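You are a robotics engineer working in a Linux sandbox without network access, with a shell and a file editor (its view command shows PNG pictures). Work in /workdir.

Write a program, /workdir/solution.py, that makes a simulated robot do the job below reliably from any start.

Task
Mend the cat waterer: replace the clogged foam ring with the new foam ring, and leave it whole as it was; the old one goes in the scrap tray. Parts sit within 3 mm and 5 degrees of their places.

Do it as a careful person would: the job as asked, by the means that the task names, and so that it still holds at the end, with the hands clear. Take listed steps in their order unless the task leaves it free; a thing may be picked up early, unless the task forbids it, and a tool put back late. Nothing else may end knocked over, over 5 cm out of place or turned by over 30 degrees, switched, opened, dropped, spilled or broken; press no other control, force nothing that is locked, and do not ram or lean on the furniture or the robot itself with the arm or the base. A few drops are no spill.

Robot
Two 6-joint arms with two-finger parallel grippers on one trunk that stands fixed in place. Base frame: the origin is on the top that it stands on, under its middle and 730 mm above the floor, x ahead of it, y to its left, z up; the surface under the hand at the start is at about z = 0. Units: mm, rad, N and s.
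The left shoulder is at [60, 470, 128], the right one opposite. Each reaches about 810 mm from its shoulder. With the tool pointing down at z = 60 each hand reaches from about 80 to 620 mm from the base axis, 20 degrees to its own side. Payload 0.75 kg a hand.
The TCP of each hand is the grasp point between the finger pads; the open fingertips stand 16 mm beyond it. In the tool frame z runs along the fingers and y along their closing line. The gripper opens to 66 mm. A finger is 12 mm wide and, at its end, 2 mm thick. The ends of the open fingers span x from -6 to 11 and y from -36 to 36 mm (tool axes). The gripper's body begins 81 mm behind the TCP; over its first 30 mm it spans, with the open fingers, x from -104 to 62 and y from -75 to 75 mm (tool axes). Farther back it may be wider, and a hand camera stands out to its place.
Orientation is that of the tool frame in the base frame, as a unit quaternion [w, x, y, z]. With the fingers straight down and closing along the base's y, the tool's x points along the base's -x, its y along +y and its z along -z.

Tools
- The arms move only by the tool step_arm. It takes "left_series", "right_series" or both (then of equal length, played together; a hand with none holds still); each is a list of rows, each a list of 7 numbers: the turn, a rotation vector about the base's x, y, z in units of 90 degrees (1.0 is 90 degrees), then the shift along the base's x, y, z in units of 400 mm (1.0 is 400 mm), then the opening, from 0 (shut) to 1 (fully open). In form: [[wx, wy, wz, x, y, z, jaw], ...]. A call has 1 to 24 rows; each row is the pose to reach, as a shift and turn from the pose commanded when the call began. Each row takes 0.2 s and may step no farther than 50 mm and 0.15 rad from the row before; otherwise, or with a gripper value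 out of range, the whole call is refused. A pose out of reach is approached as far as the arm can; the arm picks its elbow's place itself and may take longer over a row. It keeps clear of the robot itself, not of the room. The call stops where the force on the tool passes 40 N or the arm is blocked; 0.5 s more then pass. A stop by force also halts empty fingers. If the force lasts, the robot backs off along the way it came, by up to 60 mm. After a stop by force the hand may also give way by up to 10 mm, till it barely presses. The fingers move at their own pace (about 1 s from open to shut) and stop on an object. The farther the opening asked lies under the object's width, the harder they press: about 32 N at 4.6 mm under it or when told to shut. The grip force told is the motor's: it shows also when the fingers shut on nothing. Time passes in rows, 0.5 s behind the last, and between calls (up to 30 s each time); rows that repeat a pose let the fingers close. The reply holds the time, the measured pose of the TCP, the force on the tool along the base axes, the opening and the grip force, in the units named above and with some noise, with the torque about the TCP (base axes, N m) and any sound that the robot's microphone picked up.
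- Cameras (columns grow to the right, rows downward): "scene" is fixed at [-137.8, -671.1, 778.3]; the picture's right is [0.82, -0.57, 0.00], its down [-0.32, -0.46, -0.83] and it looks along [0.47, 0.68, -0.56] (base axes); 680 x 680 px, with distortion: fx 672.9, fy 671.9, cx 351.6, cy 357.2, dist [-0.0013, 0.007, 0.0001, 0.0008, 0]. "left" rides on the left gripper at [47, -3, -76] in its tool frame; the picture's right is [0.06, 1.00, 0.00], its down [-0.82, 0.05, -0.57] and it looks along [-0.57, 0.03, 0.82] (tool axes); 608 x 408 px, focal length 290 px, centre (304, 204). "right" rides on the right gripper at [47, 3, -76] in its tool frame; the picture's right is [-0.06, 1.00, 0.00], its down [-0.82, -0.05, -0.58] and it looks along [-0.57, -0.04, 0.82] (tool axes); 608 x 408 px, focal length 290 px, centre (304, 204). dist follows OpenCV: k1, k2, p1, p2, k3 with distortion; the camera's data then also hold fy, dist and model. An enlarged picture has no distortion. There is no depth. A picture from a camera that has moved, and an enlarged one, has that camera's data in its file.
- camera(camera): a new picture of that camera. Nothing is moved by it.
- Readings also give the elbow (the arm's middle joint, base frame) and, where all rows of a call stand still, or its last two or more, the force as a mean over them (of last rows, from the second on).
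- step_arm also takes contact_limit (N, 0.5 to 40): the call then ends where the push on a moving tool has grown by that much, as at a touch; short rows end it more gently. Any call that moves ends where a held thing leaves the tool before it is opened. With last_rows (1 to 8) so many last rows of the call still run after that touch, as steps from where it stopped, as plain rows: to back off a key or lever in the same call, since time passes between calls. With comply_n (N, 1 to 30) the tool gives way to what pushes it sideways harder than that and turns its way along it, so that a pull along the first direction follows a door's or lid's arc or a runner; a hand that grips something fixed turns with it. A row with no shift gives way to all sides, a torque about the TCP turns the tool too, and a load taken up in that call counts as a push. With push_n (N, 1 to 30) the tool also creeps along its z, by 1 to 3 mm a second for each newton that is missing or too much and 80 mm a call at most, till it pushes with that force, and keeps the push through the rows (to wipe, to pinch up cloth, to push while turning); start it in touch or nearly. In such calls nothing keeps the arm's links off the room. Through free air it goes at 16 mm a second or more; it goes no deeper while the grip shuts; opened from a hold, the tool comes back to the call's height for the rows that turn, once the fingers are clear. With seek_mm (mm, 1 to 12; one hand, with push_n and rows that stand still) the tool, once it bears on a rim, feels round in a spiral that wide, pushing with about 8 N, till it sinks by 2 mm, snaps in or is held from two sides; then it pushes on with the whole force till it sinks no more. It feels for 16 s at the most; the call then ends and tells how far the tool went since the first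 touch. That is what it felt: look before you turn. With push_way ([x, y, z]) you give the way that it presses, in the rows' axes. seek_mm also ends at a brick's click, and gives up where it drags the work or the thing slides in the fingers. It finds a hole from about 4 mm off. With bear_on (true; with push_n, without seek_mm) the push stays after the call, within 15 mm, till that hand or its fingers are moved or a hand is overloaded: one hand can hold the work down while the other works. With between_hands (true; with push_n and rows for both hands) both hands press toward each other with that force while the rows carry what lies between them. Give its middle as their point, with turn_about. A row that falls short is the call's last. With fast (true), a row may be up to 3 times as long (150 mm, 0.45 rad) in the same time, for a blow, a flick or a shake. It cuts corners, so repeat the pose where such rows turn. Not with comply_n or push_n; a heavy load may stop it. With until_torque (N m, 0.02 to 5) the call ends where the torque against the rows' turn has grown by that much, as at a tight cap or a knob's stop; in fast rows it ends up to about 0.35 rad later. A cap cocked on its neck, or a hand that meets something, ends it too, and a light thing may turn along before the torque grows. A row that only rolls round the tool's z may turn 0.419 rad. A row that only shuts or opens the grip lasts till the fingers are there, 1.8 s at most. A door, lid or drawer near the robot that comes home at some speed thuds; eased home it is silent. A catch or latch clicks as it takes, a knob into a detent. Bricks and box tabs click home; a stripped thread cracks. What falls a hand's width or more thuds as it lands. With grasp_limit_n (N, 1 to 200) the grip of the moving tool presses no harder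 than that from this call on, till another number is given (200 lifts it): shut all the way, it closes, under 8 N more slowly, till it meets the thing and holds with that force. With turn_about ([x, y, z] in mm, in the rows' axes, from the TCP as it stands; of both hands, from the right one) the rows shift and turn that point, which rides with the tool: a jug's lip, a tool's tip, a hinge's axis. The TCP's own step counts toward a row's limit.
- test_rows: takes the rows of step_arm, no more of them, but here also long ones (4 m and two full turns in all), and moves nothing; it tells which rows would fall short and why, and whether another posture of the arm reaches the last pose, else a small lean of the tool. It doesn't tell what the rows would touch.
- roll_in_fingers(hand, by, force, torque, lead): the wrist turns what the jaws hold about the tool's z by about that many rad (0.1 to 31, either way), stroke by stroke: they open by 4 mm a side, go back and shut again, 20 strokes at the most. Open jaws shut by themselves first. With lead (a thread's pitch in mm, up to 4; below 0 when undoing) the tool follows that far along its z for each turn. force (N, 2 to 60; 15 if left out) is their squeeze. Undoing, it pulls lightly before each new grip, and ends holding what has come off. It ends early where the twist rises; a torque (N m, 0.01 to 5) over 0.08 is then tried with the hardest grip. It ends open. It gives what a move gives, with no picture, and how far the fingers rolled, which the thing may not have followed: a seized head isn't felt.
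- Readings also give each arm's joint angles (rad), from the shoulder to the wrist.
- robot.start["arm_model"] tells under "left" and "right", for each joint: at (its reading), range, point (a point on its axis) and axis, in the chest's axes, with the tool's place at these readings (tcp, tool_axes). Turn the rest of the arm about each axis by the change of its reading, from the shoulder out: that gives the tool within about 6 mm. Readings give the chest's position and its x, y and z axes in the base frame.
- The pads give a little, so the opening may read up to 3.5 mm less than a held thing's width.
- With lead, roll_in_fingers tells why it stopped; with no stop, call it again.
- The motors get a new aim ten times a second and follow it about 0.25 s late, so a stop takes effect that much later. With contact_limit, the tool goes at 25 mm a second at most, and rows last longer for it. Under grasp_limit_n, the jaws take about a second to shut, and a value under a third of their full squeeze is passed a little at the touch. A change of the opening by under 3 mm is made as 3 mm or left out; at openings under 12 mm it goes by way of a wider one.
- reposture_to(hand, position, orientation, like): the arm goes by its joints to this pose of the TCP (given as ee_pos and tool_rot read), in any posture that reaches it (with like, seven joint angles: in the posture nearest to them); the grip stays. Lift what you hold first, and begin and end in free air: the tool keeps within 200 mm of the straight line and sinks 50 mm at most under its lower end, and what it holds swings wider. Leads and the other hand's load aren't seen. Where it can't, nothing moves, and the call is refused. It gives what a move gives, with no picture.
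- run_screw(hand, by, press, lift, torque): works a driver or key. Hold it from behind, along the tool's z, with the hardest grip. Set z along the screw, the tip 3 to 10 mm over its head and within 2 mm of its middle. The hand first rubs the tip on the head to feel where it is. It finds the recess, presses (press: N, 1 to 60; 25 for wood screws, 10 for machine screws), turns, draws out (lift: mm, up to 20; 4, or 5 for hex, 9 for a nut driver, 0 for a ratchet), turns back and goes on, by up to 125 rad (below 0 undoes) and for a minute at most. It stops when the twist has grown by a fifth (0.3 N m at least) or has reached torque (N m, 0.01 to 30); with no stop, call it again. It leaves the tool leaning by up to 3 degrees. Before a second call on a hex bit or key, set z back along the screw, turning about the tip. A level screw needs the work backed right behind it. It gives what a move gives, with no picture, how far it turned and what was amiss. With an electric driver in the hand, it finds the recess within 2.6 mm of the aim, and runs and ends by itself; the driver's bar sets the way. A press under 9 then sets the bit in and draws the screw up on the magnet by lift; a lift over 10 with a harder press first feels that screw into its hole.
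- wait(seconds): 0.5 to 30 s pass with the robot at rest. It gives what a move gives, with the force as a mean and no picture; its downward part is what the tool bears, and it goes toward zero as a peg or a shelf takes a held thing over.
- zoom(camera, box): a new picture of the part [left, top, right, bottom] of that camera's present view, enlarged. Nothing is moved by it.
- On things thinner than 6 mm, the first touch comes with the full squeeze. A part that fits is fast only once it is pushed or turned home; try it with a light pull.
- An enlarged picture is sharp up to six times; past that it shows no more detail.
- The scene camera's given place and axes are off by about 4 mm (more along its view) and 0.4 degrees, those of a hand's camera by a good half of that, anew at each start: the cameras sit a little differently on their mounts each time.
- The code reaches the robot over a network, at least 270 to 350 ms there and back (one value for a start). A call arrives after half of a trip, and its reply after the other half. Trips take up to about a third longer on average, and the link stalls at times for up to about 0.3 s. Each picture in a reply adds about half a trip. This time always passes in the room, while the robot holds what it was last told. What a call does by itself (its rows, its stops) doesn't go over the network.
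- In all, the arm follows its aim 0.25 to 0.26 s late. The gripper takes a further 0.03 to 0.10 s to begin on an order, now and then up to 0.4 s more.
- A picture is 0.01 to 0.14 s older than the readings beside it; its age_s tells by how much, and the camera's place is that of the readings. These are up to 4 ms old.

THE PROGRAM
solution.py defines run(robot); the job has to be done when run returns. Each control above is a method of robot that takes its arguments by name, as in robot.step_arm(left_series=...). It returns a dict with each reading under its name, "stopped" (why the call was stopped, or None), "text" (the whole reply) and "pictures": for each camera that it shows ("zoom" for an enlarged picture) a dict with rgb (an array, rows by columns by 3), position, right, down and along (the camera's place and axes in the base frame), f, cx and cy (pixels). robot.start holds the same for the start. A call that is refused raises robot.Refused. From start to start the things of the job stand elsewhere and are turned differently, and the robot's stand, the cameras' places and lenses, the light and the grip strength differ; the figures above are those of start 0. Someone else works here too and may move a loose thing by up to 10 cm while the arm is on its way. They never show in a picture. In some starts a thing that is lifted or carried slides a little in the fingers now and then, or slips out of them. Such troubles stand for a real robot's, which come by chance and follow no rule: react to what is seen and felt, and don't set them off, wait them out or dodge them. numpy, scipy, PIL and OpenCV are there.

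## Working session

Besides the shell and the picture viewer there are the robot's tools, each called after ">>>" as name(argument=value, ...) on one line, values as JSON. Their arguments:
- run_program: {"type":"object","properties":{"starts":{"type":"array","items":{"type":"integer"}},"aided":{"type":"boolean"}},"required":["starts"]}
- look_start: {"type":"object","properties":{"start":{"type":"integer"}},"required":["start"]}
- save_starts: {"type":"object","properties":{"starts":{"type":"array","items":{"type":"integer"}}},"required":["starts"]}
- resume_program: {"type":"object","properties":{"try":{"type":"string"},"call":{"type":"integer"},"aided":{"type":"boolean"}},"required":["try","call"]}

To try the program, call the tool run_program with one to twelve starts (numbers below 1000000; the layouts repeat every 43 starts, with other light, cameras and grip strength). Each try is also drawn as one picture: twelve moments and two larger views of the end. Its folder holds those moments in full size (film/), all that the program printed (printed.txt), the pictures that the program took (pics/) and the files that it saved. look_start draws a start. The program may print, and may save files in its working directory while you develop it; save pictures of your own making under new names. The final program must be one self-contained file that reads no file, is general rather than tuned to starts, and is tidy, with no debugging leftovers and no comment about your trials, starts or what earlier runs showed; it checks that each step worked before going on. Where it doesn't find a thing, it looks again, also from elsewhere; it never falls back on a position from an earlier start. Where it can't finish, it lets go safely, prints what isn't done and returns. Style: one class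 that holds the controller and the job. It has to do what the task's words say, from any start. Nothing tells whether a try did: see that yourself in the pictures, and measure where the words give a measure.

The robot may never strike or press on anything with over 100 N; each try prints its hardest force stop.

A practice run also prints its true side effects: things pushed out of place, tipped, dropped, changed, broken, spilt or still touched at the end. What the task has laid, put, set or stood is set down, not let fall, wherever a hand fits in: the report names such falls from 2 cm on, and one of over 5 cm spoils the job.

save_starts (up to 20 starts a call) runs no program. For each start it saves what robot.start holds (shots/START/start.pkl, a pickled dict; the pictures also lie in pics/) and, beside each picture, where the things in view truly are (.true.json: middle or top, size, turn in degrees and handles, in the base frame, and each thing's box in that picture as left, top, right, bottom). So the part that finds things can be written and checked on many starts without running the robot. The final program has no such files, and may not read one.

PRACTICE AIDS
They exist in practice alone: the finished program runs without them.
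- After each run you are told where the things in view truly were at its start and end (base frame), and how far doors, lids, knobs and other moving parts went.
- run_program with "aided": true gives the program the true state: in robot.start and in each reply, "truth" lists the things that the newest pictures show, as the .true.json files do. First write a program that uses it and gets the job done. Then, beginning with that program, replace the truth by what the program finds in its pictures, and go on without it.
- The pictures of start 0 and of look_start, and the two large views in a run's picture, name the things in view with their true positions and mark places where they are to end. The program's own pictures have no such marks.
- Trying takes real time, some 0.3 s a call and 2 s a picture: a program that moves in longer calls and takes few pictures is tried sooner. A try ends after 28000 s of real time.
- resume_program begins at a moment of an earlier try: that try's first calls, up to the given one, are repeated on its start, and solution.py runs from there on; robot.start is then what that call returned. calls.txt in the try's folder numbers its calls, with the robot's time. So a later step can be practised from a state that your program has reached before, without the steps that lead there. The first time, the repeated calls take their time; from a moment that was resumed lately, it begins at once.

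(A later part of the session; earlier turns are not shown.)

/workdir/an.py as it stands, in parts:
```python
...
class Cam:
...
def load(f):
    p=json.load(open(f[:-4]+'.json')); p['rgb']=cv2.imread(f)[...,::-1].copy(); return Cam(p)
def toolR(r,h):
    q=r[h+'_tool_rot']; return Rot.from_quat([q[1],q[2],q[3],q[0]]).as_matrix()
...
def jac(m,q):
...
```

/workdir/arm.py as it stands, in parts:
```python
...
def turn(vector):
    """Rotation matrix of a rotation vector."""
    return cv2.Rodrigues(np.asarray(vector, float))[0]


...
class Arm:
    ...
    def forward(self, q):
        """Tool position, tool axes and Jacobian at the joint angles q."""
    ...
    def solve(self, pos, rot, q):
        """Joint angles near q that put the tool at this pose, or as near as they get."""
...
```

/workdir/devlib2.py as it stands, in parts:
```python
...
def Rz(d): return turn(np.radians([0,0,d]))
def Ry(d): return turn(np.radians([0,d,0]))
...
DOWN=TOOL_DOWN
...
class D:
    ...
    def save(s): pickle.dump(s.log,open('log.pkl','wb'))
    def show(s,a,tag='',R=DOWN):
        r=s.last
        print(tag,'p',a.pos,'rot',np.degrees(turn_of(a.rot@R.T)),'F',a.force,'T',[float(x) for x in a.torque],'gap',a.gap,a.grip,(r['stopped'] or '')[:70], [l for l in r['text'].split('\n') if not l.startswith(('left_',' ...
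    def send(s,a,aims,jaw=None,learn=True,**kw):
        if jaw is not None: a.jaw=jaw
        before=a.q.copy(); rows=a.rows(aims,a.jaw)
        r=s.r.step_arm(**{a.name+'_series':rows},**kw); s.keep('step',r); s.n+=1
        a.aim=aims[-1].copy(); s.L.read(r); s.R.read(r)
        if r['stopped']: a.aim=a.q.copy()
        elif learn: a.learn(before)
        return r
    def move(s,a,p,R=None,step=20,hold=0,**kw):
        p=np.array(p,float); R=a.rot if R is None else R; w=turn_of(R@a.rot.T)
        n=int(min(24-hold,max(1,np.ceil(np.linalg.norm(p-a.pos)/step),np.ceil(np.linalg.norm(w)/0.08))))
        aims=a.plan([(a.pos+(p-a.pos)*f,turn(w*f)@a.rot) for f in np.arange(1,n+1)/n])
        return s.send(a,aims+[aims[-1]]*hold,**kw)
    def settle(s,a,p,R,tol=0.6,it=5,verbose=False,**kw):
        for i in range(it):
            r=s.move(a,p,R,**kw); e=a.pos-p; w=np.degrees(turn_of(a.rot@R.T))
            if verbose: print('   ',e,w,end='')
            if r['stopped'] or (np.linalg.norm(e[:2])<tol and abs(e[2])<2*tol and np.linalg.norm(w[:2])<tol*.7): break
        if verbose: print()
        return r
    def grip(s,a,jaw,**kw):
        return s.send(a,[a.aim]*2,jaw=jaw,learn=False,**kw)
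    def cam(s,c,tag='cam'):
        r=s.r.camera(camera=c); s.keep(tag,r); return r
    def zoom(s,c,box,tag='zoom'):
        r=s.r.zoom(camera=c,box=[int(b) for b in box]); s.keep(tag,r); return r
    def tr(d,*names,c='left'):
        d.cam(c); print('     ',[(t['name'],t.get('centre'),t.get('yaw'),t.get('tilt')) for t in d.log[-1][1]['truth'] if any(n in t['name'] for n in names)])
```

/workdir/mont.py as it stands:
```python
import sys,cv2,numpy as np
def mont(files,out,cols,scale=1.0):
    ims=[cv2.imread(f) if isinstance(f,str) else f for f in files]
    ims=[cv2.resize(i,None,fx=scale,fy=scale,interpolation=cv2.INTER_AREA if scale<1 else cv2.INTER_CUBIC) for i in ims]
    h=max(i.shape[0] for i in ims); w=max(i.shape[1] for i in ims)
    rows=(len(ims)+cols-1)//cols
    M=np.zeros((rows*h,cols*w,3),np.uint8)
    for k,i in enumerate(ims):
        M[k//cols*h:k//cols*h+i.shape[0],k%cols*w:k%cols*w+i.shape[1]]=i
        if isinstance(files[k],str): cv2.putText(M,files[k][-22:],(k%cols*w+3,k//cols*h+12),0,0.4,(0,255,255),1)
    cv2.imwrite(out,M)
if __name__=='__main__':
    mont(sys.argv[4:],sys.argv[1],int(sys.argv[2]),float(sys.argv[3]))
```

>>> run_program(starts=[17,6], aided=true)

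```text
start 17: the program ran to its end; ended at 80 s after 76 calls; force stops 0; side effects: none; picture: runs/010_start17/film.png
truly, at the start (base frame, mm): new foam ring middle [277.0, -39.0, 25.0], turned 26.0 degrees; filter tray middle [360.0, 150.0, 77.0], turned -90.0 degrees; carbon filter middle [360.0, 150.0, 77.0], turned -90.0 degrees; steel top middle [360.0, 150.0, 91.0], turned -90.0 degrees; riser tube middle [360.0, 150.0, 90.0], turned -90.0 degrees; flower spout middle [360.0, 150.0, 131.0], turned -90.0 degrees; scrap top [310.0, 420.0, 13.0], turned -90.0 degrees; red shorts middle [304.0, -429.0, 34.0], its own corners (two of the hem, then the upper outer ends) [[258.0, -419.0, 1.0], [267.0, -548.0, 1.0], [371.0, -547.0, 5.0], [397.0, -399.0, 2.0]], the middle of its top edge [324.0, -505.0, 1.0], 18% lying open; scrap tray middle [310.0, 420.0, 22.0], turned -90.0 degrees; waterer basin middle [360.0, 150.0, 44.0], turned -90.0 degrees; grey project board middle [360.0, 150.0, 5.0], turned -90.0 degrees; address label middle [240.0, 660.0, 77.0], turned -90.0 degrees
truly, at the end (base frame, mm): new foam ring middle [277.0, -39.0, 25.0], turned 26.0 degrees; filter tray middle [360.0, 150.0, 77.0], turned -90.0 degrees; carbon filter middle [360.0, 150.0, 77.0], turned -90.0 degrees; steel top middle [360.0, 150.0, 91.0], turned -90.0 degrees; riser tube middle [360.0, 150.0, 90.0], turned -90.0 degrees; flower spout middle [360.0, 150.0, 131.0], turned -90.0 degrees; scrap top [310.0, 420.0, 13.0], turned -90.0 degrees; waterer basin middle [360.0, 150.0, 44.0], turned -90.0 degrees; grey project board middle [360.0, 150.0, 5.0], turned -90.0 degrees; red shorts middle [304.0, -429.0, 34.0], its own corners (two of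 the hem, then the upper outer ends) [[258.0, -419.0, 1.0], [267.0, -548.0, 1.0], [371.0, -547.0, 5.0], [397.0, -399.0, 2.0]], the middle of its top edge [324.0, -505.0, 1.0], 18% lying open; cat waterer leaflet middle [657.0, 150.0, 133.0], turned -90.0 degrees; scrap tray middle [310.0, 420.0, 22.0], turned -90.0 degrees
[0, 0, 20]    [-0.3 -0.8 -7. ] [0.7 0.5 0.1]    [ 0.1  0.5 -1.1] [-0.1  0.1 -0.5]
[0, 0, 0]    [ 1.1  0.1 -0.8] [ 0.3 -0.5  0.2]    [-1.5  1.4 -2.6] [0.5 0.5 0.1]    [ 0.4 -0.8  0.1] [-0.3  0.   0.2]    [ 0.4 -0.5  0.6] [-0.2  0.   0. ]    [-1.2  1.1 -2. ] [ 0.2  0.3 -0.2]
[0, 0, -20]    [ 0.6 -0.2  1.6] [-0.2 -0.2 -0.3]    [-0.5  1.  -0.6] [0.3 0.2 0.2]    [ 0.   1.  -0.7] [0.3 0.1 0. ]    [0.1 0.3 0.3] [ 0.  -0.1 -0.1]
[0, 0, 0]    [ 0.6 -0.7 -0.9] [-0.2 -0.2 -0.1]    [ 0.1 -0.7  1.5] [-0.1 -0.1 -0.1]    [ 0.   0.  -2.4] [0.  0.1 0. ]    [-1.1  0.5  1.3] [ 0.1  0.2 -0.2]    [ 0.2 -0.8  0.2] [-0.1 -0.1 -0.2]
[3, 0, 0]    [-1.   1.1  1.1] [-0.1 -0.1  0.3]    [ 0.9 -0.3  0. ] [0.1 0.1 0. ]    [-0.3 -0.6  0.2] [ 0.   0.1 -0.2]    [-0.6 -0.3  0.5] [0. 0. 0.]    [ 0.5 -0.3 -0.6] [-0.2 -0.3  0.2]
[0, 0, 0]    [-1.5  1.3 -0.4] [0.3 0.5 0. ]    [-1.   0.3  0.6] [-0.1  0.2  0. ]    [1.1 0.1 1.2] [-0.1 -0.5  0. ]    [ 0.2 -0.6  0.4] [-0.2 -0.1  0. ]    [-1.3  0.   0.4] [0.  0.3 0. ]
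[0, 3, 0]    [ 1.2  0.7 -0.1] [0.2 0.  0. ]    [-1.  -0.1  0.5] [-0.2  0.1 -0.2]    [ 0.1 -1.6 -0.6] [0.  0.2 0.1]    [ 0.5 -0.2 -1.1] [ 0.2 -0.1  0.1]
[0, 0, 0]    [-0.3  0.8 -0.4] [ 0.1  0.  -0.2]    [ 0.  -0.1 -0.6] [0.  0.  0.1]
[0, 0, 60]    [ 0.6 -0.4  0.5] [-0.5 -0.3  0.2]    [ 0.4 -0.9  0.1] [ 0.1  0.1 -0.5]    [-1.2  1.2  0.3] [0.  0.1 0.2]    [-0.3  1.1  0.2] [0.  0.  0.2]    [ 0.7 -0.9 -0.1] [-0.1  0.1 -0.1]
[-40, 0, 30]    [-0.7  0.5  2.9] [-0.1  0.1 -0.2]    [-0.2  0.2 -3.4] [0.5 0.  0.3]    [ 0.  -0.2  1. ] [-0.2 -0.1 -0.1]
[0, 0, 0]    [0.1 0.4 0.2] [-0.3 -0.1 -0.1]
[0, 60, 30]    [ 0.5 -0.8  3.1] [-0.5 -0.1  0.2]    [-1.1  0.6  0.4] [0.1 0.  0. ]    [ 0.1 -1.  -1.3] [ 0.1  0.1 -0.1]    [0.3 0.9 0.5] [-0.2  0.  -0.1]    [-0.1 -0.6  0.3] [-0.1  0.1  0. ]
[0, 0, 0]    [-0.2  0.9 -1.8] [0.3 0.3 0. ]    [ 0.  -1.2 -1.6] [ 0.2 -0.3 -0.2]    [0.7 1.  2.1] [ 0.1 -0.2  0.1]    [ 0.7  0.2 -0.2] [-0.2 -0.3  0.1]    [-1.   0.1 -1. ] [0.  0.3 0.1]
[0, -60, 30]    [-0.1  2.6 -1.9] [0.2 0.1 0.2]    [ 0.4 -1.6  0. ] [ 0.3 -0.3 -0.1]    [ 1.3  0.  -0.9] [0.1 0.  0.1]    [0.8 0.6 0.1] [0.  0.  0.1]    [-0.1  0.2  0.3] [0.1 0.  0. ]
[0, 0, 0]    [ 0.1 -0.6  3.9] [ 0.  -0.1 -0.1]    [ 0.4  0.9 -3. ] [ 0.   0.  -0.1]    [-0.2  0.2 -1.5] [ 0.  -0.1 -0.1]    [ 0.1 -0.2  2. ] [ 0.  -0.1 -0.1]    [ 0.2  0.  -0.6] [ 0.2  0.  -0.1]
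[ 2.8 21.9  9.   4.   5.5  3.3] [ -2.6 -10.1 -13.4   2.2   8.6  -2.9]

start 6: the program ran to its end; ended at 61 s after 63 calls; force stops 0; side effects: none; picture: runs/010_start6/film.png
truly, at the start (base frame, mm): new foam ring middle [287.0, -36.0, 25.0], turned 100.0 degrees; filter tray middle [360.0, 200.0, 77.0], turned -90.0 degrees; carbon filter middle [360.0, 200.0, 77.0], turned -90.0 degrees; steel top middle [360.0, 200.0, 91.0], turned -90.0 degrees; riser tube middle [360.0, 200.0, 90.0], turned -90.0 degrees; flower spout middle [360.0, 200.0, 131.0], turned -90.0 degrees; scrap top [310.0, 470.0, 13.0], turned -90.0 degrees; red shorts middle [304.0, -379.0, 34.0], its own corners (two of the hem, then the upper outer ends) [[258.0, -369.0, 1.0], [267.0, -498.0, 1.0], [371.0, -497.0, 5.0], [397.0, -349.0, 2.0]], the middle of its top edge [324.0, -455.0, 1.0], 18% lying open; waterer basin middle [360.0, 200.0, 44.0], turned -90.0 degrees; scrap tray middle [310.0, 470.0, 22.0], turned -90.0 degrees; grey project board middle [360.0, 200.0, 5.0], turned -90.0 degrees
truly, at the end (base frame, mm): new foam ring middle [287.0, -36.0, 25.0], turned 100.0 degrees; filter tray middle [360.0, 200.0, 77.0], turned -90.0 degrees; carbon filter middle [360.0, 200.0, 77.0], turned -90.0 degrees; steel top middle [360.0, 200.0, 91.0], turned -90.0 degrees; riser tube middle [360.0, 200.0, 90.0], turned -90.0 degrees; flower spout middle [360.0, 200.0, 131.0], turned -90.0 degrees; scrap top [310.0, 470.0, 13.0], turned -90.0 degrees; waterer basin middle [360.0, 200.0, 44.0], turned -90.0 degrees; grey project board middle [360.0, 200.0, 5.0], turned -90.0 degrees; red shorts middle [304.0, -379.0, 34.0], its own corners (two of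 the hem, then the upper outer ends) [[258.0, -369.0, 1.0], [267.0, -498.0, 1.0], [371.0, -497.0, 5.0], [397.0, -349.0, 2.0]], the middle of its top edge [324.0, -455.0, 1.0], 18% lying open; cat waterer leaflet middle [657.0, 200.0, 133.0], turned -90.0 degrees; scrap tray middle [310.0, 470.0, 22.0], turned -90.0 degrees
[0, 0, 20]    [-0.7 -0.2 -6.2] [ 0.6  0.6 -0.2]    [-0.8  0.7  1.5] [-0.1 -0.3  0. ]    [ 0.4  0.5 -1. ] [0.  0.2 0.3]    [0.2 0.2 0.2] [ 0.3 -0.2  0. ]
[0, 0, 0]    [ 0.1 -0.6 -0.3] [-0.1 -0.1  0. ]    [-0.4  0.3  1.1] [0.1 0.2 0. ]
[0, 0, -20]    [ 0.6  1.1 -1.3] [-0.3  0.1  0. ]    [ 0.6  1.5 -1.7] [0.  0.2 0.2]    [-0.1 -0.8 -0.2] [ 0.2 -0.3 -0.2]    [-0.9 -0.2  0.2] [0.  0.5 0.2]    [-0.2  0.1  0.3] [0.1 0.1 0. ]
[0, 0, 0]    [ 1.1 -1.1  0.7] [-0.3 -0.3  0. ]    [-0.2  0.4 -0.2] [0.  0.1 0. ]
[3, 0, 0]    [-0.7  0.7  0.7] [-0.1  0.1  0. ]    [ 2.1 -1.9 -0.3] [-0.5 -0.2  0. ]    [-0.7  0.1  0.1] [ 0.3  0.3 -0.2]    [0.  1.3 0.6] [ 0.1 -0.2  0.3]    [ 1.5 -0.2  0.7] [-0.1 -0.2  0.1]
[0, 0, 0]    [ 0.1 -1.2 -0.1] [0. 0. 0.]    [-0.9  0.7  0.5] [0. 0. 0.]    [-0.3  0.6  0.5] [-0.1 -0.1  0. ]    [ 0.   0.5 -0.8] [0. 0. 0.]
[0, 3, 0]    [-0.3  0.  -0.3] [ 0.2  0.2 -0.5]
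[0, 0, 0]    [ 2.1  0.  -0.9] [0.  0.  0.1]    [-1.1 -1.6  0.6] [-0.1 -0.1  0. ]    [-0.2  0.4  0. ] [0. 0. 0.]
[0, 0, 60]    [ 0.9 -0.4 -1.4] [0.1 0.2 0. ]    [-1.1  1.5  1.9] [-0.2 -0.1  0. ]    [-0.5  0.1  0.7] [ 0.  -0.2 -0.1]
[-40, 0, 30]    [-0.4 -0.3 -0.1] [0.1 0.  0.1]
[0, 0, 0]    [ 0.5  0.8 -1.5] [0.  0.1 0.1]    [1.1 0.1 1.4] [-0.1 -0.1  0. ]    [-1.4 -0.8 -1.4] [ 0.1  0.2 -0.2]    [-0.3 -0.2 -0.7] [-0.1  0.2  0. ]
[0, 60, 30]    [-0.2  0.7  0.6] [-0.1  0.2  0. ]    [-0.4  0.8 -2.2] [ 0.1  0.1 -0.1]    [ 0.9 -1.1  4.6] [-0.3 -0.5  0. ]    [ 0.3 -0.3  0. ] [-0.1 -0.2  0.2]
[0, 0, 0]    [-1.7  1.3 -2.4] [0.5 0.3 0.1]    [ 0.4 -0.9 -0.4] [-0.1  0.1  0.1]    [ 1.  -0.1  1.4] [-0.2 -0.3  0.1]    [0.2 0.5 0.2] [ 0.  -0.1  0.1]
[0, -60, 30]    [-0.1  1.2 -3.4] [0.5 0.2 0. ]    [ 0.7 -0.7  0.6] [ 0.  -0.3 -0.1]    [ 0.2 -0.7  1.1] [-0.3  0.   0. ]    [ 0.1 -0.3  0.6] [ 0.1 -0.2 -0.1]
[0, 0, 0]    [-0.2 -1.7  2.5] [ 0.  -0.2 -0.1]    [-0.5  0.3 -0.7] [-0.2  0.3 -0.1]
[ 1.6 17.4  6.8  2.2  2.6  3.2] [ -2.8  -4.3 -13.1   0.4   6.    3. ]
```

```bash
cd /workdir; python3 - <<'E'
from an import *
import collections
rows=[]
for s in range(45):
    d=pickle.load(open(f'shots/{s}/start.pkl','rb')); P=d['pictures']
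    sc=P['scene']; l=P['left']; c=Cam(l); R=toolR(d,'left')
    if s<12: print(s,sc['rgb'].shape,sc['f'],sc.get('dist'),sc.get('model'),l['rgb'].shape,l['f'],l.get('dist'),l['cx'],l['cy'],R.T@(c.t-d['left_ee_pos']),np.degrees(Rot.from_matrix(R.T@c.R).as_euler('xyz')))
    rows.append((sc['rgb'].shape,sc.get('model'),l['rgb'].shape,l['f'],'dist' in l,P['right']['f'],'dist' in P['right']))
print(collections.Counter(rows))
from mont import mont
mont([f'shots/{s}/pics/000_left.png' for s in (1,3,4,7,8,10,13,15,19,22,26,33)],'m.png',4,0.6)
E
```

```text
0 (680, 680, 3) 672.9 [-0.    0.01  0.    0.    0.  ] radial (408, 608, 3) 289.5 None 304.0 204.0 [ 46.56  -3.64 -76.05] [-34.98   0.04  86.67]
1 (680, 680, 3) 499.2 [-0.    0.01  0.    0.    0.  ] radial (408, 608, 3) 289.5 None 304.0 204.0 [ 46.25  -3.94 -75.93] [-35.02  -0.01  86.52]
2 (680, 680, 3) 778.9 [-0.    0.01  0.    0.    0.  ] radial (408, 608, 3) 289.5 None 304.0 204.0 [ 46.31  -3.79 -75.66] [-35.09  -0.04  86.58]
3 (680, 680, 3) 736.8 [-0.    0.01  0.    0.    0.  ] radial (408, 608, 3) 289.5 None 304.0 204.0 [ 46.46  -4.   -75.84] [-35.08  -0.15  86.66]
4 (680, 680, 3) 531.0 [-0.    0.01  0.    0.    0.  ] radial (408, 608, 3) 289.5 None 304.0 204.0 [ 46.61  -3.9  -75.95] [-35.08  -0.01  86.5 ]
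5 (680, 680, 3) 758.2 [-0.    0.01  0.    0.    0.  ] radial (408, 608, 3) 289.5 None 304.0 204.0 [ 46.65  -3.94 -75.96] [-35.17  -0.03  86.61]
6 (680, 680, 3) 945.5 [-0.    0.01  0.    0.    0.  ] radial (408, 608, 3) 289.5 None 304.0 204.0 [ 46.61  -3.85 -75.65] [-35.21   0.01  86.58]
7 (680, 680, 3) 522.4 [-0.    0.01  0.    0.    0.  ] radial (408, 608, 3) 289.5 None 304.0 204.0 [ 46.46  -3.74 -75.75] [-35.16  -0.1   86.58]
8 (680, 680, 3) 515.7 [-0.    0.01  0.    0.    0.  ] radial (408, 608, 3) 289.5 None 304.0 204.0 [ 46.61  -3.8  -75.66] [-35.14   0.06  86.61]
9 (680, 680, 3) 600.8 [-0.    0.01  0.    0.    0.  ] radial (408, 608, 3) 289.5 None 304.0 204.0 [ 46.31  -3.74 -75.76] [-35.31  -0.01  86.62]
10 (680, 680, 3) 855.7 [-0.    0.01  0.    0.    0.  ] radial (408, 608, 3) 289.5 None 304.0 204.0 [ 46.27  -3.86 -75.95] [-35.06  -0.04  86.6 ]
11 (680, 680, 3) 507.0 [-0.    0.01  0.    0.    0.  ] radial (408, 608, 3) 289.5 None 304.0 204.0 [ 46.6   -3.85 -75.74] [-35.13  -0.02  86.56]
Counter({((680, 680, 3), 'radial', (408, 608, 3), 289.5, False, 289.5, False): 45})
```

View /workdir/m.png

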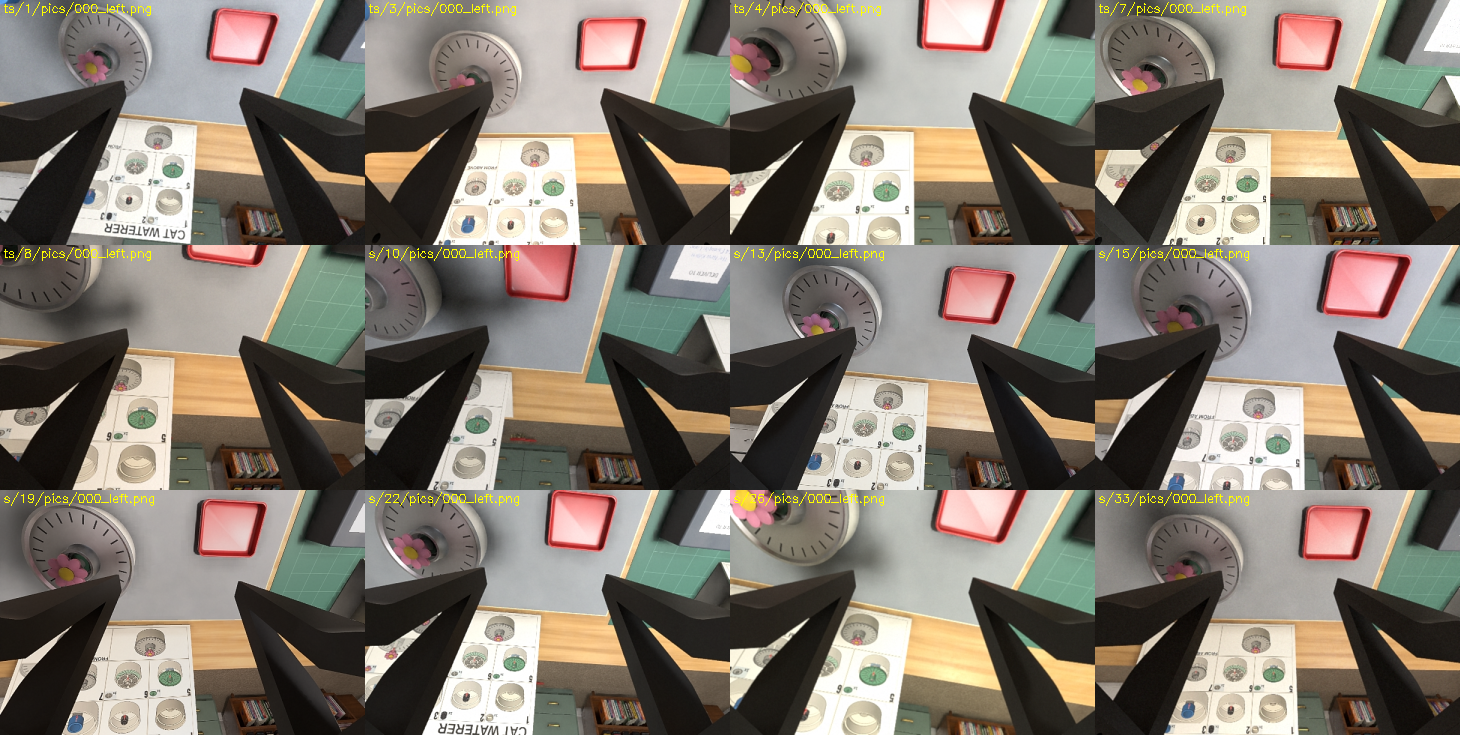

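```bash
cd /workdir; python3 - <<'E'
from an import *
for s in (17,6):
    m,out=pickle.load(open(f'runs/009_start{s}/fr.pkl','rb')); m=m['left']; T=[];Lg=[]
    for cp,cR,r in out[37:]:
        q=np.array(r['left_joint angles']); J,t=jac(m,q)
        e=np.r_[cp-r['left_ee_pos'],Rot.from_matrix(cR@toolR(r,'left').T).as_rotvec()]
        Lg.append(np.linalg.solve(J,e)); T.append(-J.T@np.r_[np.array(r['left_force'])/1000,r['left_ft_torque']])
    T=np.array(T);Lg=np.array(Lg)
    for j in range(6):
        k=np.polyfit(Lg[:,j],T[:,j],1); print(j,'K %.1f'%k[0],'sag %.1f'%(-k[1]/k[0]*1000),'res %.2f'%np.std(T[:,j]-np.polyval(k,Lg[:,j])),'max %.2f'%np.abs(T[:,j]).max(),end=' | ')
    print()
E
tail -8 runs/008_start17/calls.txt
```

```text
0 K 37.1 sag -1.7 res 0.23 max 0.52 | 1 K -7.2 sag -24.8 res 0.33 max 1.02 | 2 K 120.5 sag -14.8 res 0.41 max 1.64 | 3 K -15.4 sag 2.6 res 0.11 max 0.26 | 4 K -125.8 sag 9.8 res 0.46 max 1.18 | 5 K 2.3 sag -1.4 res 0.02 max 0.07 | 
0 K 18.9 sag 2.1 res 0.25 max 0.75 | 1 K -16.9 sag -14.2 res 0.30 max 0.91 | 2 K 121.4 sag -15.6 res 0.50 max 1.66 | 3 K 4.4 sag 11.4 res 0.12 max 0.37 | 4 K -113.3 sag 9.2 res 0.47 max 1.11 | 5 K 1.3 sag -6.0 res 0.02 max 0.05 | 
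121 188.7 s step_arm
122 189.0 s camera
123 190.9 s step_arm
124 191.2 s camera
125 194.7 s step_arm
126 195.1 s camera
127 195.6 s zoom
128 196.1 s zoom
```

```bash
cd /workdir; cat > exp.py <<'E'
R=turn(np.radians([-1.9,2.3,1.7]))@DOWN
def run(robot):
    d=D(robot); a=d.L
    d.settle(a,[358,151,165],R,it=3,tol=1); d.cam('left')
    d.move(a,[358,151,112],R,step=8); d.show(a,'down',R)
    d.grip(a,0,grasp_limit_n=200); d.show(a,'shut',R); d.cam('left')
    d.move(a,[358,151,135],R,step=4,hold=4); d.show(a,'lift',R); d.tr('basin','riser')
    d.move(a,[358,151,145],R,step=4,hold=4); d.show(a,'lift',R); d.tr('basin','riser'); print('lag',(a.aim-a.q)*1000)
    d.move(a,[358,151,135],R,step=4,hold=4); d.show(a,'lower',R); d.tr('basin','riser'); print('lag',(a.aim-a.q)*1000)
    d.move(a,[358,151,112],R,step=3,hold=4); d.show(a,'lower',R); d.tr('basin','riser')
    d.move(a,[358,151,112],R,step=3,hold=4); d.show(a,'lower',R)
    q0=a.aim.copy(); J=a.forward(a.q)[2]
    for F in (5,10,15,20,15,10,5,0):
        tau=J.T@np.r_[0,0,-F/1000,0,0,0]
        d.send(a,[q0+tau/np.array([80,80,80,10,10,10])]*5,learn=False); d.show(a,'press %d'%F,R); print('   lag',(a.aim-a.q-a.sag)*1000,'tau',-J.T@np.r_[a.force/1000,a.torque])
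    d.tr('basin','riser')
    d.save()
E
cat arm.py devlib2.py exp.py > solution.py
```

```text
(no output)
```

>>> resume_program(try="runs/008_start17", call=128, aided=true)

```text
start 17: the program ran to its end; ended at 236 s after 25 calls; force stops 0; side effects: fo riser is still touched; picture: runs/011_start17/film.png
truly, at the start (base frame, mm): new foam ring middle [277.0, -39.0, 25.0], turned 26.0 degrees; filter tray middle [360.0, 150.0, 77.0], turned -90.0 degrees; carbon filter middle [360.0, 150.0, 77.0], turned -90.0 degrees; steel top middle [360.0, 150.0, 91.0], turned -90.0 degrees; riser tube middle [360.0, 150.0, 90.0], turned -90.0 degrees; flower spout middle [360.0, 150.0, 131.0], turned -90.0 degrees; scrap top [310.0, 420.0, 13.0], turned -90.0 degrees; red shorts middle [304.0, -429.0, 34.0], its own corners (two of the hem, then the upper outer ends) [[258.0, -419.0, 1.0], [267.0, -548.0, 1.0], [371.0, -547.0, 5.0], [397.0, -399.0, 2.0]], the middle of its top edge [324.0, -505.0, 1.0], 18% lying open; scrap tray middle [310.0, 420.0, 22.0], turned -90.0 degrees; waterer basin middle [360.0, 150.0, 44.0], turned -90.0 degrees; grey project board middle [360.0, 150.0, 5.0], turned -90.0 degrees; address label middle [240.0, 660.0, 77.0], turned -90.0 degrees
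truly, at the end (base frame, mm): new foam ring middle [277.0, -39.0, 25.0], turned 26.0 degrees; filter tray middle [90.0, 200.0, 18.0], turned -87.0 degrees; carbon filter middle [233.0, 277.0, 23.0], turned -90.0 degrees; steel top middle [457.0, 326.0, 27.0], turned -89.0 degrees; riser tube middle [365.0, 154.0, 97.0], turned -88.0 degrees; flower spout middle [225.0, 406.0, 23.0], turned -91.0 degrees; clogged foam ring middle [366.0, 154.0, 39.0], turned -88.0 degrees; scrap top [310.0, 420.0, 13.0], turned -90.0 degrees; waterer basin middle [366.0, 154.0, 52.0], turned -88.0 degrees; grey project board middle [360.0, 150.0, 5.0], turned -90.0 degrees; scrap tray middle [310.0, 420.0, 22.0], turned -90.0 degrees; cat waterer leaflet middle [657.0, 150.0, 133.0], turned -90.0 degrees; red shorts middle [304.0, -429.0, 34.0], its own corners (two of the hem, then the upper outer ends) [[258.0, -419.0, 1.0], [267.0, -548.0, 1.0], [371.0, -547.0, 5.0], [397.0, -399.0, 2.0]], the middle of its top edge [324.0, -505.0, 1.0], 18% lying open
151.0, 106.0], -89.0, 1), ('waterer basin', [357.0, 151.0, 60.0], -89.0, 1)]
lift p [356.8 150.  145.4] rot [0.2 0.2 0.1] F [  0.8  -1.4 -11.8] T [-0.11, -0.07, 0.01] gap 14.5 29.7  
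      [('riser tube', [357.0, 150.0, 125.0], -89.0, 0), ('waterer basin', [358.0, 150.0, 80.0], -89.0, 0)]
lag [ -3.4 -69.2  -1.8  -0.5  -7.9  -5. ]
lower p [356.7 151.9 130.1] rot [0.1 0.1 0.1] F [ 0.  -1.3 -7.3] T [0.05, 0.1, 0.03] gap 14.5 29.2  
      [('riser tube', [357.0, 152.0, 110.0], -89.0, 0), ('waterer basin', [358.0, 152.0, 64.0], -89.0, 0)]
lag [ -3.9 -13.6   5.6  -3.1  -6.9  -6.8]
lower p [358.  150.7 111.6] rot [-0.1 -0.  -0.2] F [ 0.8  0.5 -8.8] T [0.02, 0.06, 0.02] gap 14.5 30.2  
      [('riser tube', [358.0, 151.0, 92.0], -89.0, 0), ('waterer basin', [359.0, 151.0, 46.0], -89.0, 0)]
lower p [357.1 152.5 111.8] rot [0.3 0.5 0.1] F [-0.8  0.4 -9. ] T [0.09, 0.06, 0.01] gap 14.5 30.1  
press 5 p [356.9 153.5 109.5] rot [0.5 0.3 0.2] F [-1.   1.3  0.5] T [-0.24, 0.03, -0.01] gap 14.5 29.8  
   lag [ 0.2 40.8 14.5 -1.6  7.1  0.8] tau [ 0.1  0.3 -0.2 -0.1 -0.2  0. ]
press 10 p [356.8 153.6 109.3] rot [0.4 0.2 0.2] F [ 3.2 -3.6 24.7] T [-0.04, 0.1, -0.06] gap 14.5 29.9  
   lag [ 0.1 70.  28.5 -6.8 10.2  0.9] tau [-0.1 10.8  8.4 -0.4  0.8  0.1]
press 15 p [356.2 153.8 105.7] rot [ 0.5 -0.   0. ] F [ 3.2 -6.6 25.6] T [-0.19, -0.12, 0.01] gap 14.5 30.6  
   lag [-2.5 96.3 35.3 -7.8 22.1  1.7] tau [-0.9 11.5  9.5 -0.8  1.5  0. ]
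press 20 p [347.4 153.9  86.6] rot [ 2.2  2.2 -0.6] F [ 1.3 -9.9 22.2] T [-0.25, -0.18, -0.02] gap 12.8 29.9  
   lag [-13.7  91.6  33.5 -20.7  24.4   4.2] tau [-2.5 10.1  8.9 -1.5  1.8  0. ]
press 15 p [347.3 154.   86.7] rot [ 2.4  2.4 -0.8] F [ 0.1 -8.  11.2] T [-0.4, -0.23, -0.04] gap 12.5 29.9  
   lag [-13.6  61.3  20.6 -15.5  18.3   6. ] tau [-2.4  5.4  5.3 -1.3  1.5  0.1]
press 10 p [347.9 156.9  86.9] rot [ 2.9  2.9 -0.4] F [-2.6  1.3 -5.3] T [-0.43, 0.02, -0.04] gap 12.5 30.4  
   lag [ -7.8  32.5   5.5 -10.2   7.2   5.4] tau [-0.5 -2.1 -2.  -0.4 -0.3  0.1]
press 5 p [351.2 159.1  87.6] rot [ 2.9  2.8 -0.1] F [ -0.7   2.3 -10.7] T [-0.05, 0.13, -0.02] gap 12.5 29.8  
   lag [ 0.5  4.9 -9.  -3.   6.9  7. ] tau [ 0.4 -4.7 -3.7  0.2 -0.5  0. ]
press 0 p [356.1 154.2  94.7] rot [2.  1.9 0.2] F [ -0.8  -0.5 -12.4] T [-0.09, -0.02, -0.03] gap 12.5 30.1  
   lag [  0.4 -21.7  -1.7   2.7   5.3   2.1] tau [-0.4 -5.3 -3.5 -0.1  0.1  0. ]
      [('riser tube', [365.0, 154.0, 97.0], -88.0, 1), ('waterer basin', [366.0, 154.0, 52.0], -88.0, 1)]
```

```bash
cd /workdir; cat >> devlib2.py <<'E'
K=np.array([180,180,300,75,75,30.])
def push(d,a,F,n=4,hold=2,**kw):
    dq=a.forward(a.q)[2].T@np.r_[np.array(F)/1000,0,0,0]/K
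    return d.send(a,[a.aim+dq*f for f in list(np.arange(1,n+1)/n)+[1]*hold],learn=False,**kw)
E
cat > exp.py <<'E'
R=turn(np.radians([-1.9,2.3,1.7]))@DOWN
def run(robot):
    d=D(robot); a=d.L; b=d.R
    RR=Rz(90)@Ry(-55)@DOWN
    d.move(b,[290,-20,150],RR,jaw=0.6); d.settle(b,[275,60,150],RR,it=2,tol=1); d.cam('right')
    d.settle(b,[275,140,115],RR,it=3,tol=1); d.cam('right'); d.show(b,'r',RR); d.cam('left')
    d.move(b,[275,140,80],RR,step=5,contact_limit=10); d.show(b,'r',RR); d.cam('right'); d.cam('scene')
    d.grip(b,0); d.show(b,'r shut',RR); d.tr('basin',c='right')
    push(d,b,[0,0,-10]);  d.show(b,'r press',RR); d.tr('basin')
    C=np.array([t['centre'] for t in d.log[-1][1]['truth'] if 'basin' in t['name']][0][:2])
    d.settle(a,[*C,165],R,it=3,tol=1); d.cam('left')
    d.move(a,[*C,112],R,step=8); d.show(a,'down',R)
    d.grip(a,0,grasp_limit_n=200); d.show(a,'shut',R); d.cam('scene')
    for k in range(10):
        r=push(d,a,[0,0,3]); d.show(a,'pull',R); print('        ',b.pos,b.force)
        if 'pop' in r['text'] or a.pos[2]>130: break
    d.tr('basin','riser')
    d.move(a,[*C,175],R,step=6,hold=2); d.show(a,'up',R); d.tr('basin','riser','ring','pump')
    d.save()
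E
cat arm.py devlib2.py exp.py > solution.py
```

```text
(no output)
```

>>> resume_program(try="runs/008_start17", call=128, aided=true)

```text
start 17: the program ran to its end; ended at 248 s after 35 calls; force stops 0; side effects: fo basin is still touched; fo riser is still touched; picture: runs/012_start17/film.png
truly, at the start (base frame, mm): new foam ring middle [277.0, -39.0, 25.0], turned 26.0 degrees; filter tray middle [360.0, 150.0, 77.0], turned -90.0 degrees; carbon filter middle [360.0, 150.0, 77.0], turned -90.0 degrees; steel top middle [360.0, 150.0, 91.0], turned -90.0 degrees; riser tube middle [360.0, 150.0, 90.0], turned -90.0 degrees; flower spout middle [360.0, 150.0, 131.0], turned -90.0 degrees; scrap top [310.0, 420.0, 13.0], turned -90.0 degrees; red shorts middle [304.0, -429.0, 34.0], its own corners (two of the hem, then the upper outer ends) [[258.0, -419.0, 1.0], [267.0, -548.0, 1.0], [371.0, -547.0, 5.0], [397.0, -399.0, 2.0]], the middle of its top edge [324.0, -505.0, 1.0], 18% lying open; scrap tray middle [310.0, 420.0, 22.0], turned -90.0 degrees; waterer basin middle [360.0, 150.0, 44.0], turned -90.0 degrees; grey project board middle [360.0, 150.0, 5.0], turned -90.0 degrees; address label middle [240.0, 660.0, 77.0], turned -90.0 degrees
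truly, at the end (base frame, mm): new foam ring middle [277.0, -39.0, 25.0], turned 26.0 degrees; filter tray middle [90.0, 200.0, 18.0], turned -87.0 degrees; carbon filter middle [233.0, 277.0, 23.0], turned -90.0 degrees; steel top middle [457.0, 326.0, 27.0], turned -89.0 degrees; riser tube middle [355.0, 139.0, 149.0], turned -95.0 degrees; flower spout middle [225.0, 405.0, 23.0], turned -91.0 degrees; clogged foam ring middle [355.0, 141.0, 31.0], turned -97.0 degrees; scrap top [310.0, 420.0, 13.0], turned -90.0 degrees; waterer basin middle [355.0, 142.0, 44.0], turned -94.0 degrees; grey project board middle [360.0, 150.0, 5.0], turned -90.0 degrees; scrap tray middle [310.0, 420.0, 22.0], turned -90.0 degrees; cat waterer leaflet middle [657.0, 150.0, 133.0], turned -90.0 degrees
0.1] F [ 2.7  5.3 -1.9] T [0.04, 0.03, 0.02] gap 40.0 0.1  
r p [274.1 140.4  81.4] rot [ 0.2 -0.3 -0. ] F [ 0.2 -0.2  2. ] T [-0.01, 0.01, 0.06] gap 40.0 0.1  
r shut p [284.2 137.6  81.4] rot [ 0.3 -0.2 -1.4] F [ 2.4 -1.7  1.9] T [0.12, -0.04, -0.31] gap 7.0 30.0  
      [('waterer basin', [356.0, 141.0, 44.0], -94.0, 0)]
r press p [284.1 137.7  81.2] rot [ 0.5 -0.2 -1.5] F [ 4.5 -0.1 15.8] T [-0.2, 0.01, -0.18] gap 7.0 29.8  
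      [('waterer basin', [356.0, 141.0, 44.0], -94.0, 0)]
down p [357.9 144.9 118.8] rot [-0.1 -0.5 -0.7] F [-2.   7.1 11.2] T [-0.63, 0.21, -0.24] gap 64.7 0.1  
shut p [356.5 141.5 109. ] rot [ 0.1 -0.  -0.3] F [ 0.2 -2.7  0.4] T [0.02, 0.08, 0.01] gap 14.5 29.5  
pull p [356.5 141.5 109. ] rot [ 0.1 -0.  -0.3] F [ 0.5 -0.3 -1.8] T [-0.14, -0.08, 0.03] gap 14.5 30.2  
         [283.8 137.7  81.1] [ 4.2  1.5 19.3]
pull p [356.4 141.6 109.1] rot [ 0.2 -0.  -0.2] F [ 0.5 -0.5 -2.9] T [-0.2, -0.19, 0.07] gap 14.5 30.0  
         [283.7 137.7  81.1] [ 4.2  1.2 16.7]
pull p [356.  142.  109.5] rot [ 0.3  0.1 -0.1] F [-0.5  0.6 -8.7] T [-0.24, -0.19, 0.1] gap 14.5 30.3  
         [283.1 137.7  81. ] [ 2.6 -1.4 18.3]
pull p [356.1 142.3 109.5] rot [ 0.3  0.2 -0.3] F [-0.6 -0.8 -6.7] T [0.08, 0.03, 0.04] gap 14.5 30.3  
         [283.  137.7  81. ] [ 4.1  0.9 18.8]
pull p [356.  142.3 109.5] rot [ 0.3  0.2 -0.3] F [-0.8  1.2 -8.2] T [-0.02, -0.01, 0.0] gap 14.5 30.3  
         [283.  137.7  81. ] [ 2.4 -0.3 17.4]
pull p [356.  142.3 109.6] rot [ 0.3  0.2 -0.1] F [-2.2  0.6 -9.7] T [0.01, -0.04, -0.03] gap 14.5 29.8  
         [282.9 137.8  81. ] [ 2.7 -1.4 17.6]
pull p [355.9 142.3 109.6] rot [ 0.3  0.2 -0.1] F [ -2.5   1.9 -13. ] T [-0.08, -0.09, 0.05] gap 14.5 30.1  
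         [282.9 137.8  81. ] [ 2.4 -0.8 17.7]
pull p [355.3 142.3 110.3] rot [ 0.4  0.3 -0.1] F [ -2.4   2.3 -12.5] T [0.04, -0.07, 0.04] gap 14.5 30.2  
         [282.6 138.   81. ] [ 2.2 -0.7 16.9]
pull p [360.  138.3 127.3] rot [-1.6 -1.5 -0.4] F [ 2.2 -1.6 -0.7] T [0.07, 0.02, 0.0] gap 14.5 29.6  ['heard: pop']
         [283.3 138.   81. ] [ 7.1  5.  13.3]
      [('riser tube', [359.0, 138.0, 108.0], -96.0, 1), ('waterer basin', [355.0, 142.0, 44.0], -94.0, 0)]
up p [356.7 139.1 168.7] rot [0.2 0.4 0.8] F [-0.3  0.  -1.5] T [-0.08, -0.11, -0.01] gap 14.5 29.7  
      [('new foam ring', [277.0, -39.0, 25.0], 26.0, 0), ('riser tube', [355.0, 139.0, 149.0], -95.0, 3), ('clogged foam ring', [355.0, 141.0, 31.0], -97.0, 0), ('waterer basin', [355.0, 142.0, 44.0], -94.0, 0)]
```

```bash
cd /workdir; python3 - <<'E'
import glob,cv2
from mont import mont
f=sorted(glob.glob('runs/012_start17/pics/*.png'))
print([x[-13:-4] for x in f])
sc=[x for x in f if 'scene' in x]; r=[x for x in f if 'right' in x]; l=[x for x in f if 'left' in x]
z=lambda x:cv2.resize(cv2.imread(x)[150:385,200:550],(608,408),interpolation=cv2.INTER_CUBIC)
mont([z(sc[0]),z(sc[1]),r[1],r[2],l[-3],l[-1]],'m.png',3,0.85)
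E
tail -2 runs/012_start17/calls.txt
```

```text
['/162_zoom', '166_right', '170_right', '/172_left', '174_right', '175_scene', '177_right', '/179_left', '/183_left', '187_scene', '/198_left', '/200_left']
162 246.8 s step_arm
163 247.2 s camera
```

View /workdir/m.png

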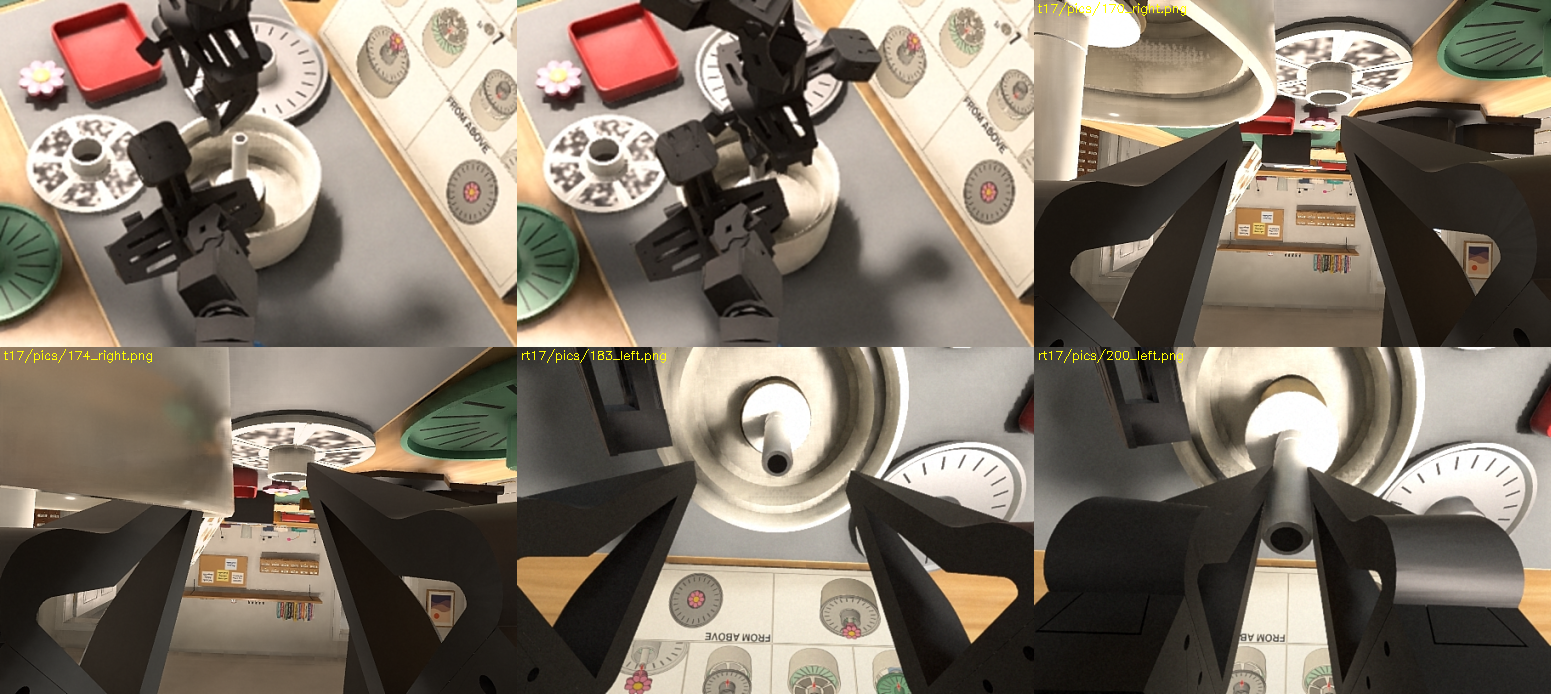

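```bash
cd /workdir; cat > exp.py <<'E'
R=turn(np.radians([-1.9,2.3,1.7]))@DOWN
def views(d,a,C,zs=(0,)):
    for dx,dy,z in ((-45,0,190),(-70,40,170),(-20,-40,175),(0,0,150)):
        d.move(a,[C[0]+dx,C[1]+dy,z+zs[0]],R,jaw=1); d.cam('left')
    d.zoom('left',[204,20,404,154])
def put(d,a,xy,z,zc,name,jaw=1):
    d.move(a,[*xy,zc],R); d.move(a,[*xy,z+12],R); d.move(a,[*xy,z+6],R,step=3)
    d.move(a,[*xy,z-8],R,step=1.5,contact_limit=4); d.show(a,'touch',R)
    d.grip(a,jaw); d.move(a,a.pos+[0,0,50],R); d.tr(name)
def run(robot):
    d=D(robot); a=d.L; b=d.R; a.jaw=b.jaw=0
    RR=Rz(90)@Ry(-55)@DOWN; C=np.array([355.,141.5])
    push(d,b,[0,0,10]); d.grip(b,0.6); d.move(b,b.pos+[0,-40,50],RR); d.move(b,[330,-70,200],RR,jaw=1)
    put(d,a,(215,480),109-48+9,175,'riser',0.6)
    d.move(a,[215,480,170],R); views(d,a,(215,480),(-20,))
    d.move(a,[300,300,200],R); views(d,a,C); d.tr('ring','pump','basin')
    d.settle(a,[*C,100],R,it=3,tol=1); d.cam('left')
    d.move(a,[*C,45],R,step=8,contact_limit=8); d.show(a,'down',R); d.cam('left')
    d.grip(a,0,grasp_limit_n=8); d.show(a,'shut',R); d.cam('left')
    for z in (50,60,75,90):
        d.move(a,[*C,z],R,step=3,hold=2); d.show(a,'lift',R)
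    d.tr('ring','pump','basin')
    d.move(a,[*C,135],R,step=8,hold=2); d.show(a,'lift',R); d.tr('ring','pump','basin',c='right')
    d.save()
E
cat arm.py devlib2.py exp.py > solution.py
```

```text
(no output)
```

>>> resume_program(try="runs/012_start17", call=163, aided=true)

```text
start 17: the program ran to its end; ended at 322 s after 47 calls; force stops 0; side effects: none; picture: runs/013_start17/film.png
truly, at the start (base frame, mm): new foam ring middle [277.0, -39.0, 25.0], turned 26.0 degrees; filter tray middle [360.0, 150.0, 77.0], turned -90.0 degrees; carbon filter middle [360.0, 150.0, 77.0], turned -90.0 degrees; steel top middle [360.0, 150.0, 91.0], turned -90.0 degrees; riser tube middle [360.0, 150.0, 90.0], turned -90.0 degrees; flower spout middle [360.0, 150.0, 131.0], turned -90.0 degrees; scrap top [310.0, 420.0, 13.0], turned -90.0 degrees; red shorts middle [304.0, -429.0, 34.0], its own corners (two of the hem, then the upper outer ends) [[258.0, -419.0, 1.0], [267.0, -548.0, 1.0], [371.0, -547.0, 5.0], [397.0, -399.0, 2.0]], the middle of its top edge [324.0, -505.0, 1.0], 18% lying open; scrap tray middle [310.0, 420.0, 22.0], turned -90.0 degrees; waterer basin middle [360.0, 150.0, 44.0], turned -90.0 degrees; grey project board middle [360.0, 150.0, 5.0], turned -90.0 degrees; address label middle [240.0, 660.0, 77.0], turned -90.0 degrees
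truly, at the end (base frame, mm): new foam ring middle [277.0, -39.0, 25.0], turned 26.0 degrees; filter tray middle [90.0, 200.0, 18.0], turned -87.0 degrees; carbon filter middle [233.0, 277.0, 23.0], turned -90.0 degrees; steel top middle [457.0, 326.0, 27.0], turned -89.0 degrees; cordless pump middle [333.0, 130.0, 38.0], turned -81.0 degrees; riser tube middle [204.0, 486.0, 51.0], turned -98.0 degrees; flower spout middle [225.0, 405.0, 23.0], turned -91.0 degrees; clogged foam ring middle [332.0, 130.0, 31.0], turned -79.0 degrees; scrap top [310.0, 420.0, 13.0], turned -90.0 degrees; waterer basin middle [333.0, 130.0, 44.0], turned -81.0 degrees; grey project board middle [360.0, 150.0, 5.0], turned -90.0 degrees; cat waterer leaflet middle [657.0, 150.0, 133.0], turned -90.0 degrees; scrap tray middle [310.0, 420.0, 22.0], turned -90.0 degrees; red shorts middle [304.0, -429.0, 34.0], its own corners (two of the hem, then the upper outer ends) [[258.0, -419.0, 1.0], [267.0, -548.0, 1.0], [371.0, -547.0, 5.0], [397.0, -399.0, 2.0]], the middle of its top edge [324.0, -505.0, 1.0], 18% lying open
touch p [212.9 479.2  70. ] rot [-0.1  0.1 -0.1] F [-1.1  0.3 -0.3] T [-0.02, -0.1, 0.0] gap 14.5 30.2 stopped in row 6 (left hand): the force on the tool changed by as much 
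      [('riser tube', [204.0, 486.0, 51.0], -98.0, 0)]
      [('new foam ring', [277.0, -39.0, 25.0], 26.0, 0), ('cordless pump', [333.0, 130.0, 38.0], -81.0, 0), ('clogged foam ring', [334.0, 129.0, 31.0], -84.0, 0), ('waterer basin', [333.0, 130.0, 44.0], -81.0, 0)]
down p [353.6 140.4  59.7] rot [-0.3 -0.   0.3] F [-0.6 -0.2  2.5] T [-0.18, -0.04, 0.01] gap 66.0 0.0 stopped in row 8 (left hand): the force on the tool changed by as much 
shut p [356.6 140.2  65.3] rot [-0.4 -0.7  0.4] F [ 0.5 -0.1  0.8] T [0.0, 0.01, 0.01] gap 0.0 23.7  
lift p [357.4 140.3  60. ] rot [-0.9 -1.3 -0.2] F [-0.6  0.2  3.6] T [-0.04, 0.0, 0.01] gap 0.0 23.5  
lift p [357.  140.5  60.9] rot [-0.3 -0.3  0.5] F [0.2 1.4 2.2] T [-0.02, -0.12, 0.01] gap 0.0 23.4  
lift p [351.7 139.3  72.5] rot [ 0.3  0.4 -0.2] F [ 0.7  0.1 -2. ] T [-0.06, -0.01, 0.02] gap 0.0 23.6  
lift p [354.9 140.8  89.9] rot [ 0.1  0.3 -0.3] F [-0.4  0.  -2.4] T [-0.1, -0.07, -0.01] gap 0.0 23.7  
      [('new foam ring', [277.0, -39.0, 25.0], 26.0, 0), ('cordless pump', [333.0, 130.0, 38.0], -81.0, 0), ('clogged foam ring', [332.0, 130.0, 31.0], -79.0, 0), ('waterer basin', [333.0, 130.0, 44.0], -81.0, 0)]
lift p [355.7 140.4 134. ] rot [-0.  -0.  -0.1] F [ 0.5 -1.2 -2.3] T [-0.07, -0.04, -0.01] gap 0.0 23.4  
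      [('new foam ring', [277.0, -39.0, 25.0], 26.0, 0), ('cordless pump', [333.0, 130.0, 38.0], -81.0, 0), ('clogged foam ring', [332.0, 130.0, 31.0], -79.0, 0), ('waterer basin', [333.0, 130.0, 44.0], -81.0, 0)]
```

```bash
cd /workdir; python3 - <<'E'
import glob,cv2
from mont import mont
f=sorted(glob.glob('runs/013_start17/pics/*.png'))
print([x[-13:-4] for x in f])
mont([f[1],f[2],f[7],f[8],f[9],f[11]],'m.png',3,0.85)
E
sed -n 163,172p runs/013_start17/calls.txt | tr '\n' ';'
```

```text
['/202_left', '/215_left', '/218_left', '/220_left', '/222_left', '/224_left', '/225_zoom', '/229_left', '/231_left', '/233_left', '/235_left', '/236_zoom', '/237_left', '/241_left', '/244_left', '/246_left', '/251_left', '254_right']
163 247.2 s camera;164 249.4 s step_arm;165 251.1 s step_arm;166 252.8 s step_arm;167 255.9 s step_arm;168 260.6 s step_arm;169 262.7 s step_arm;170 264.6 s step_arm;171 266.7 s step_arm;172 268.4 s step_arm;
```

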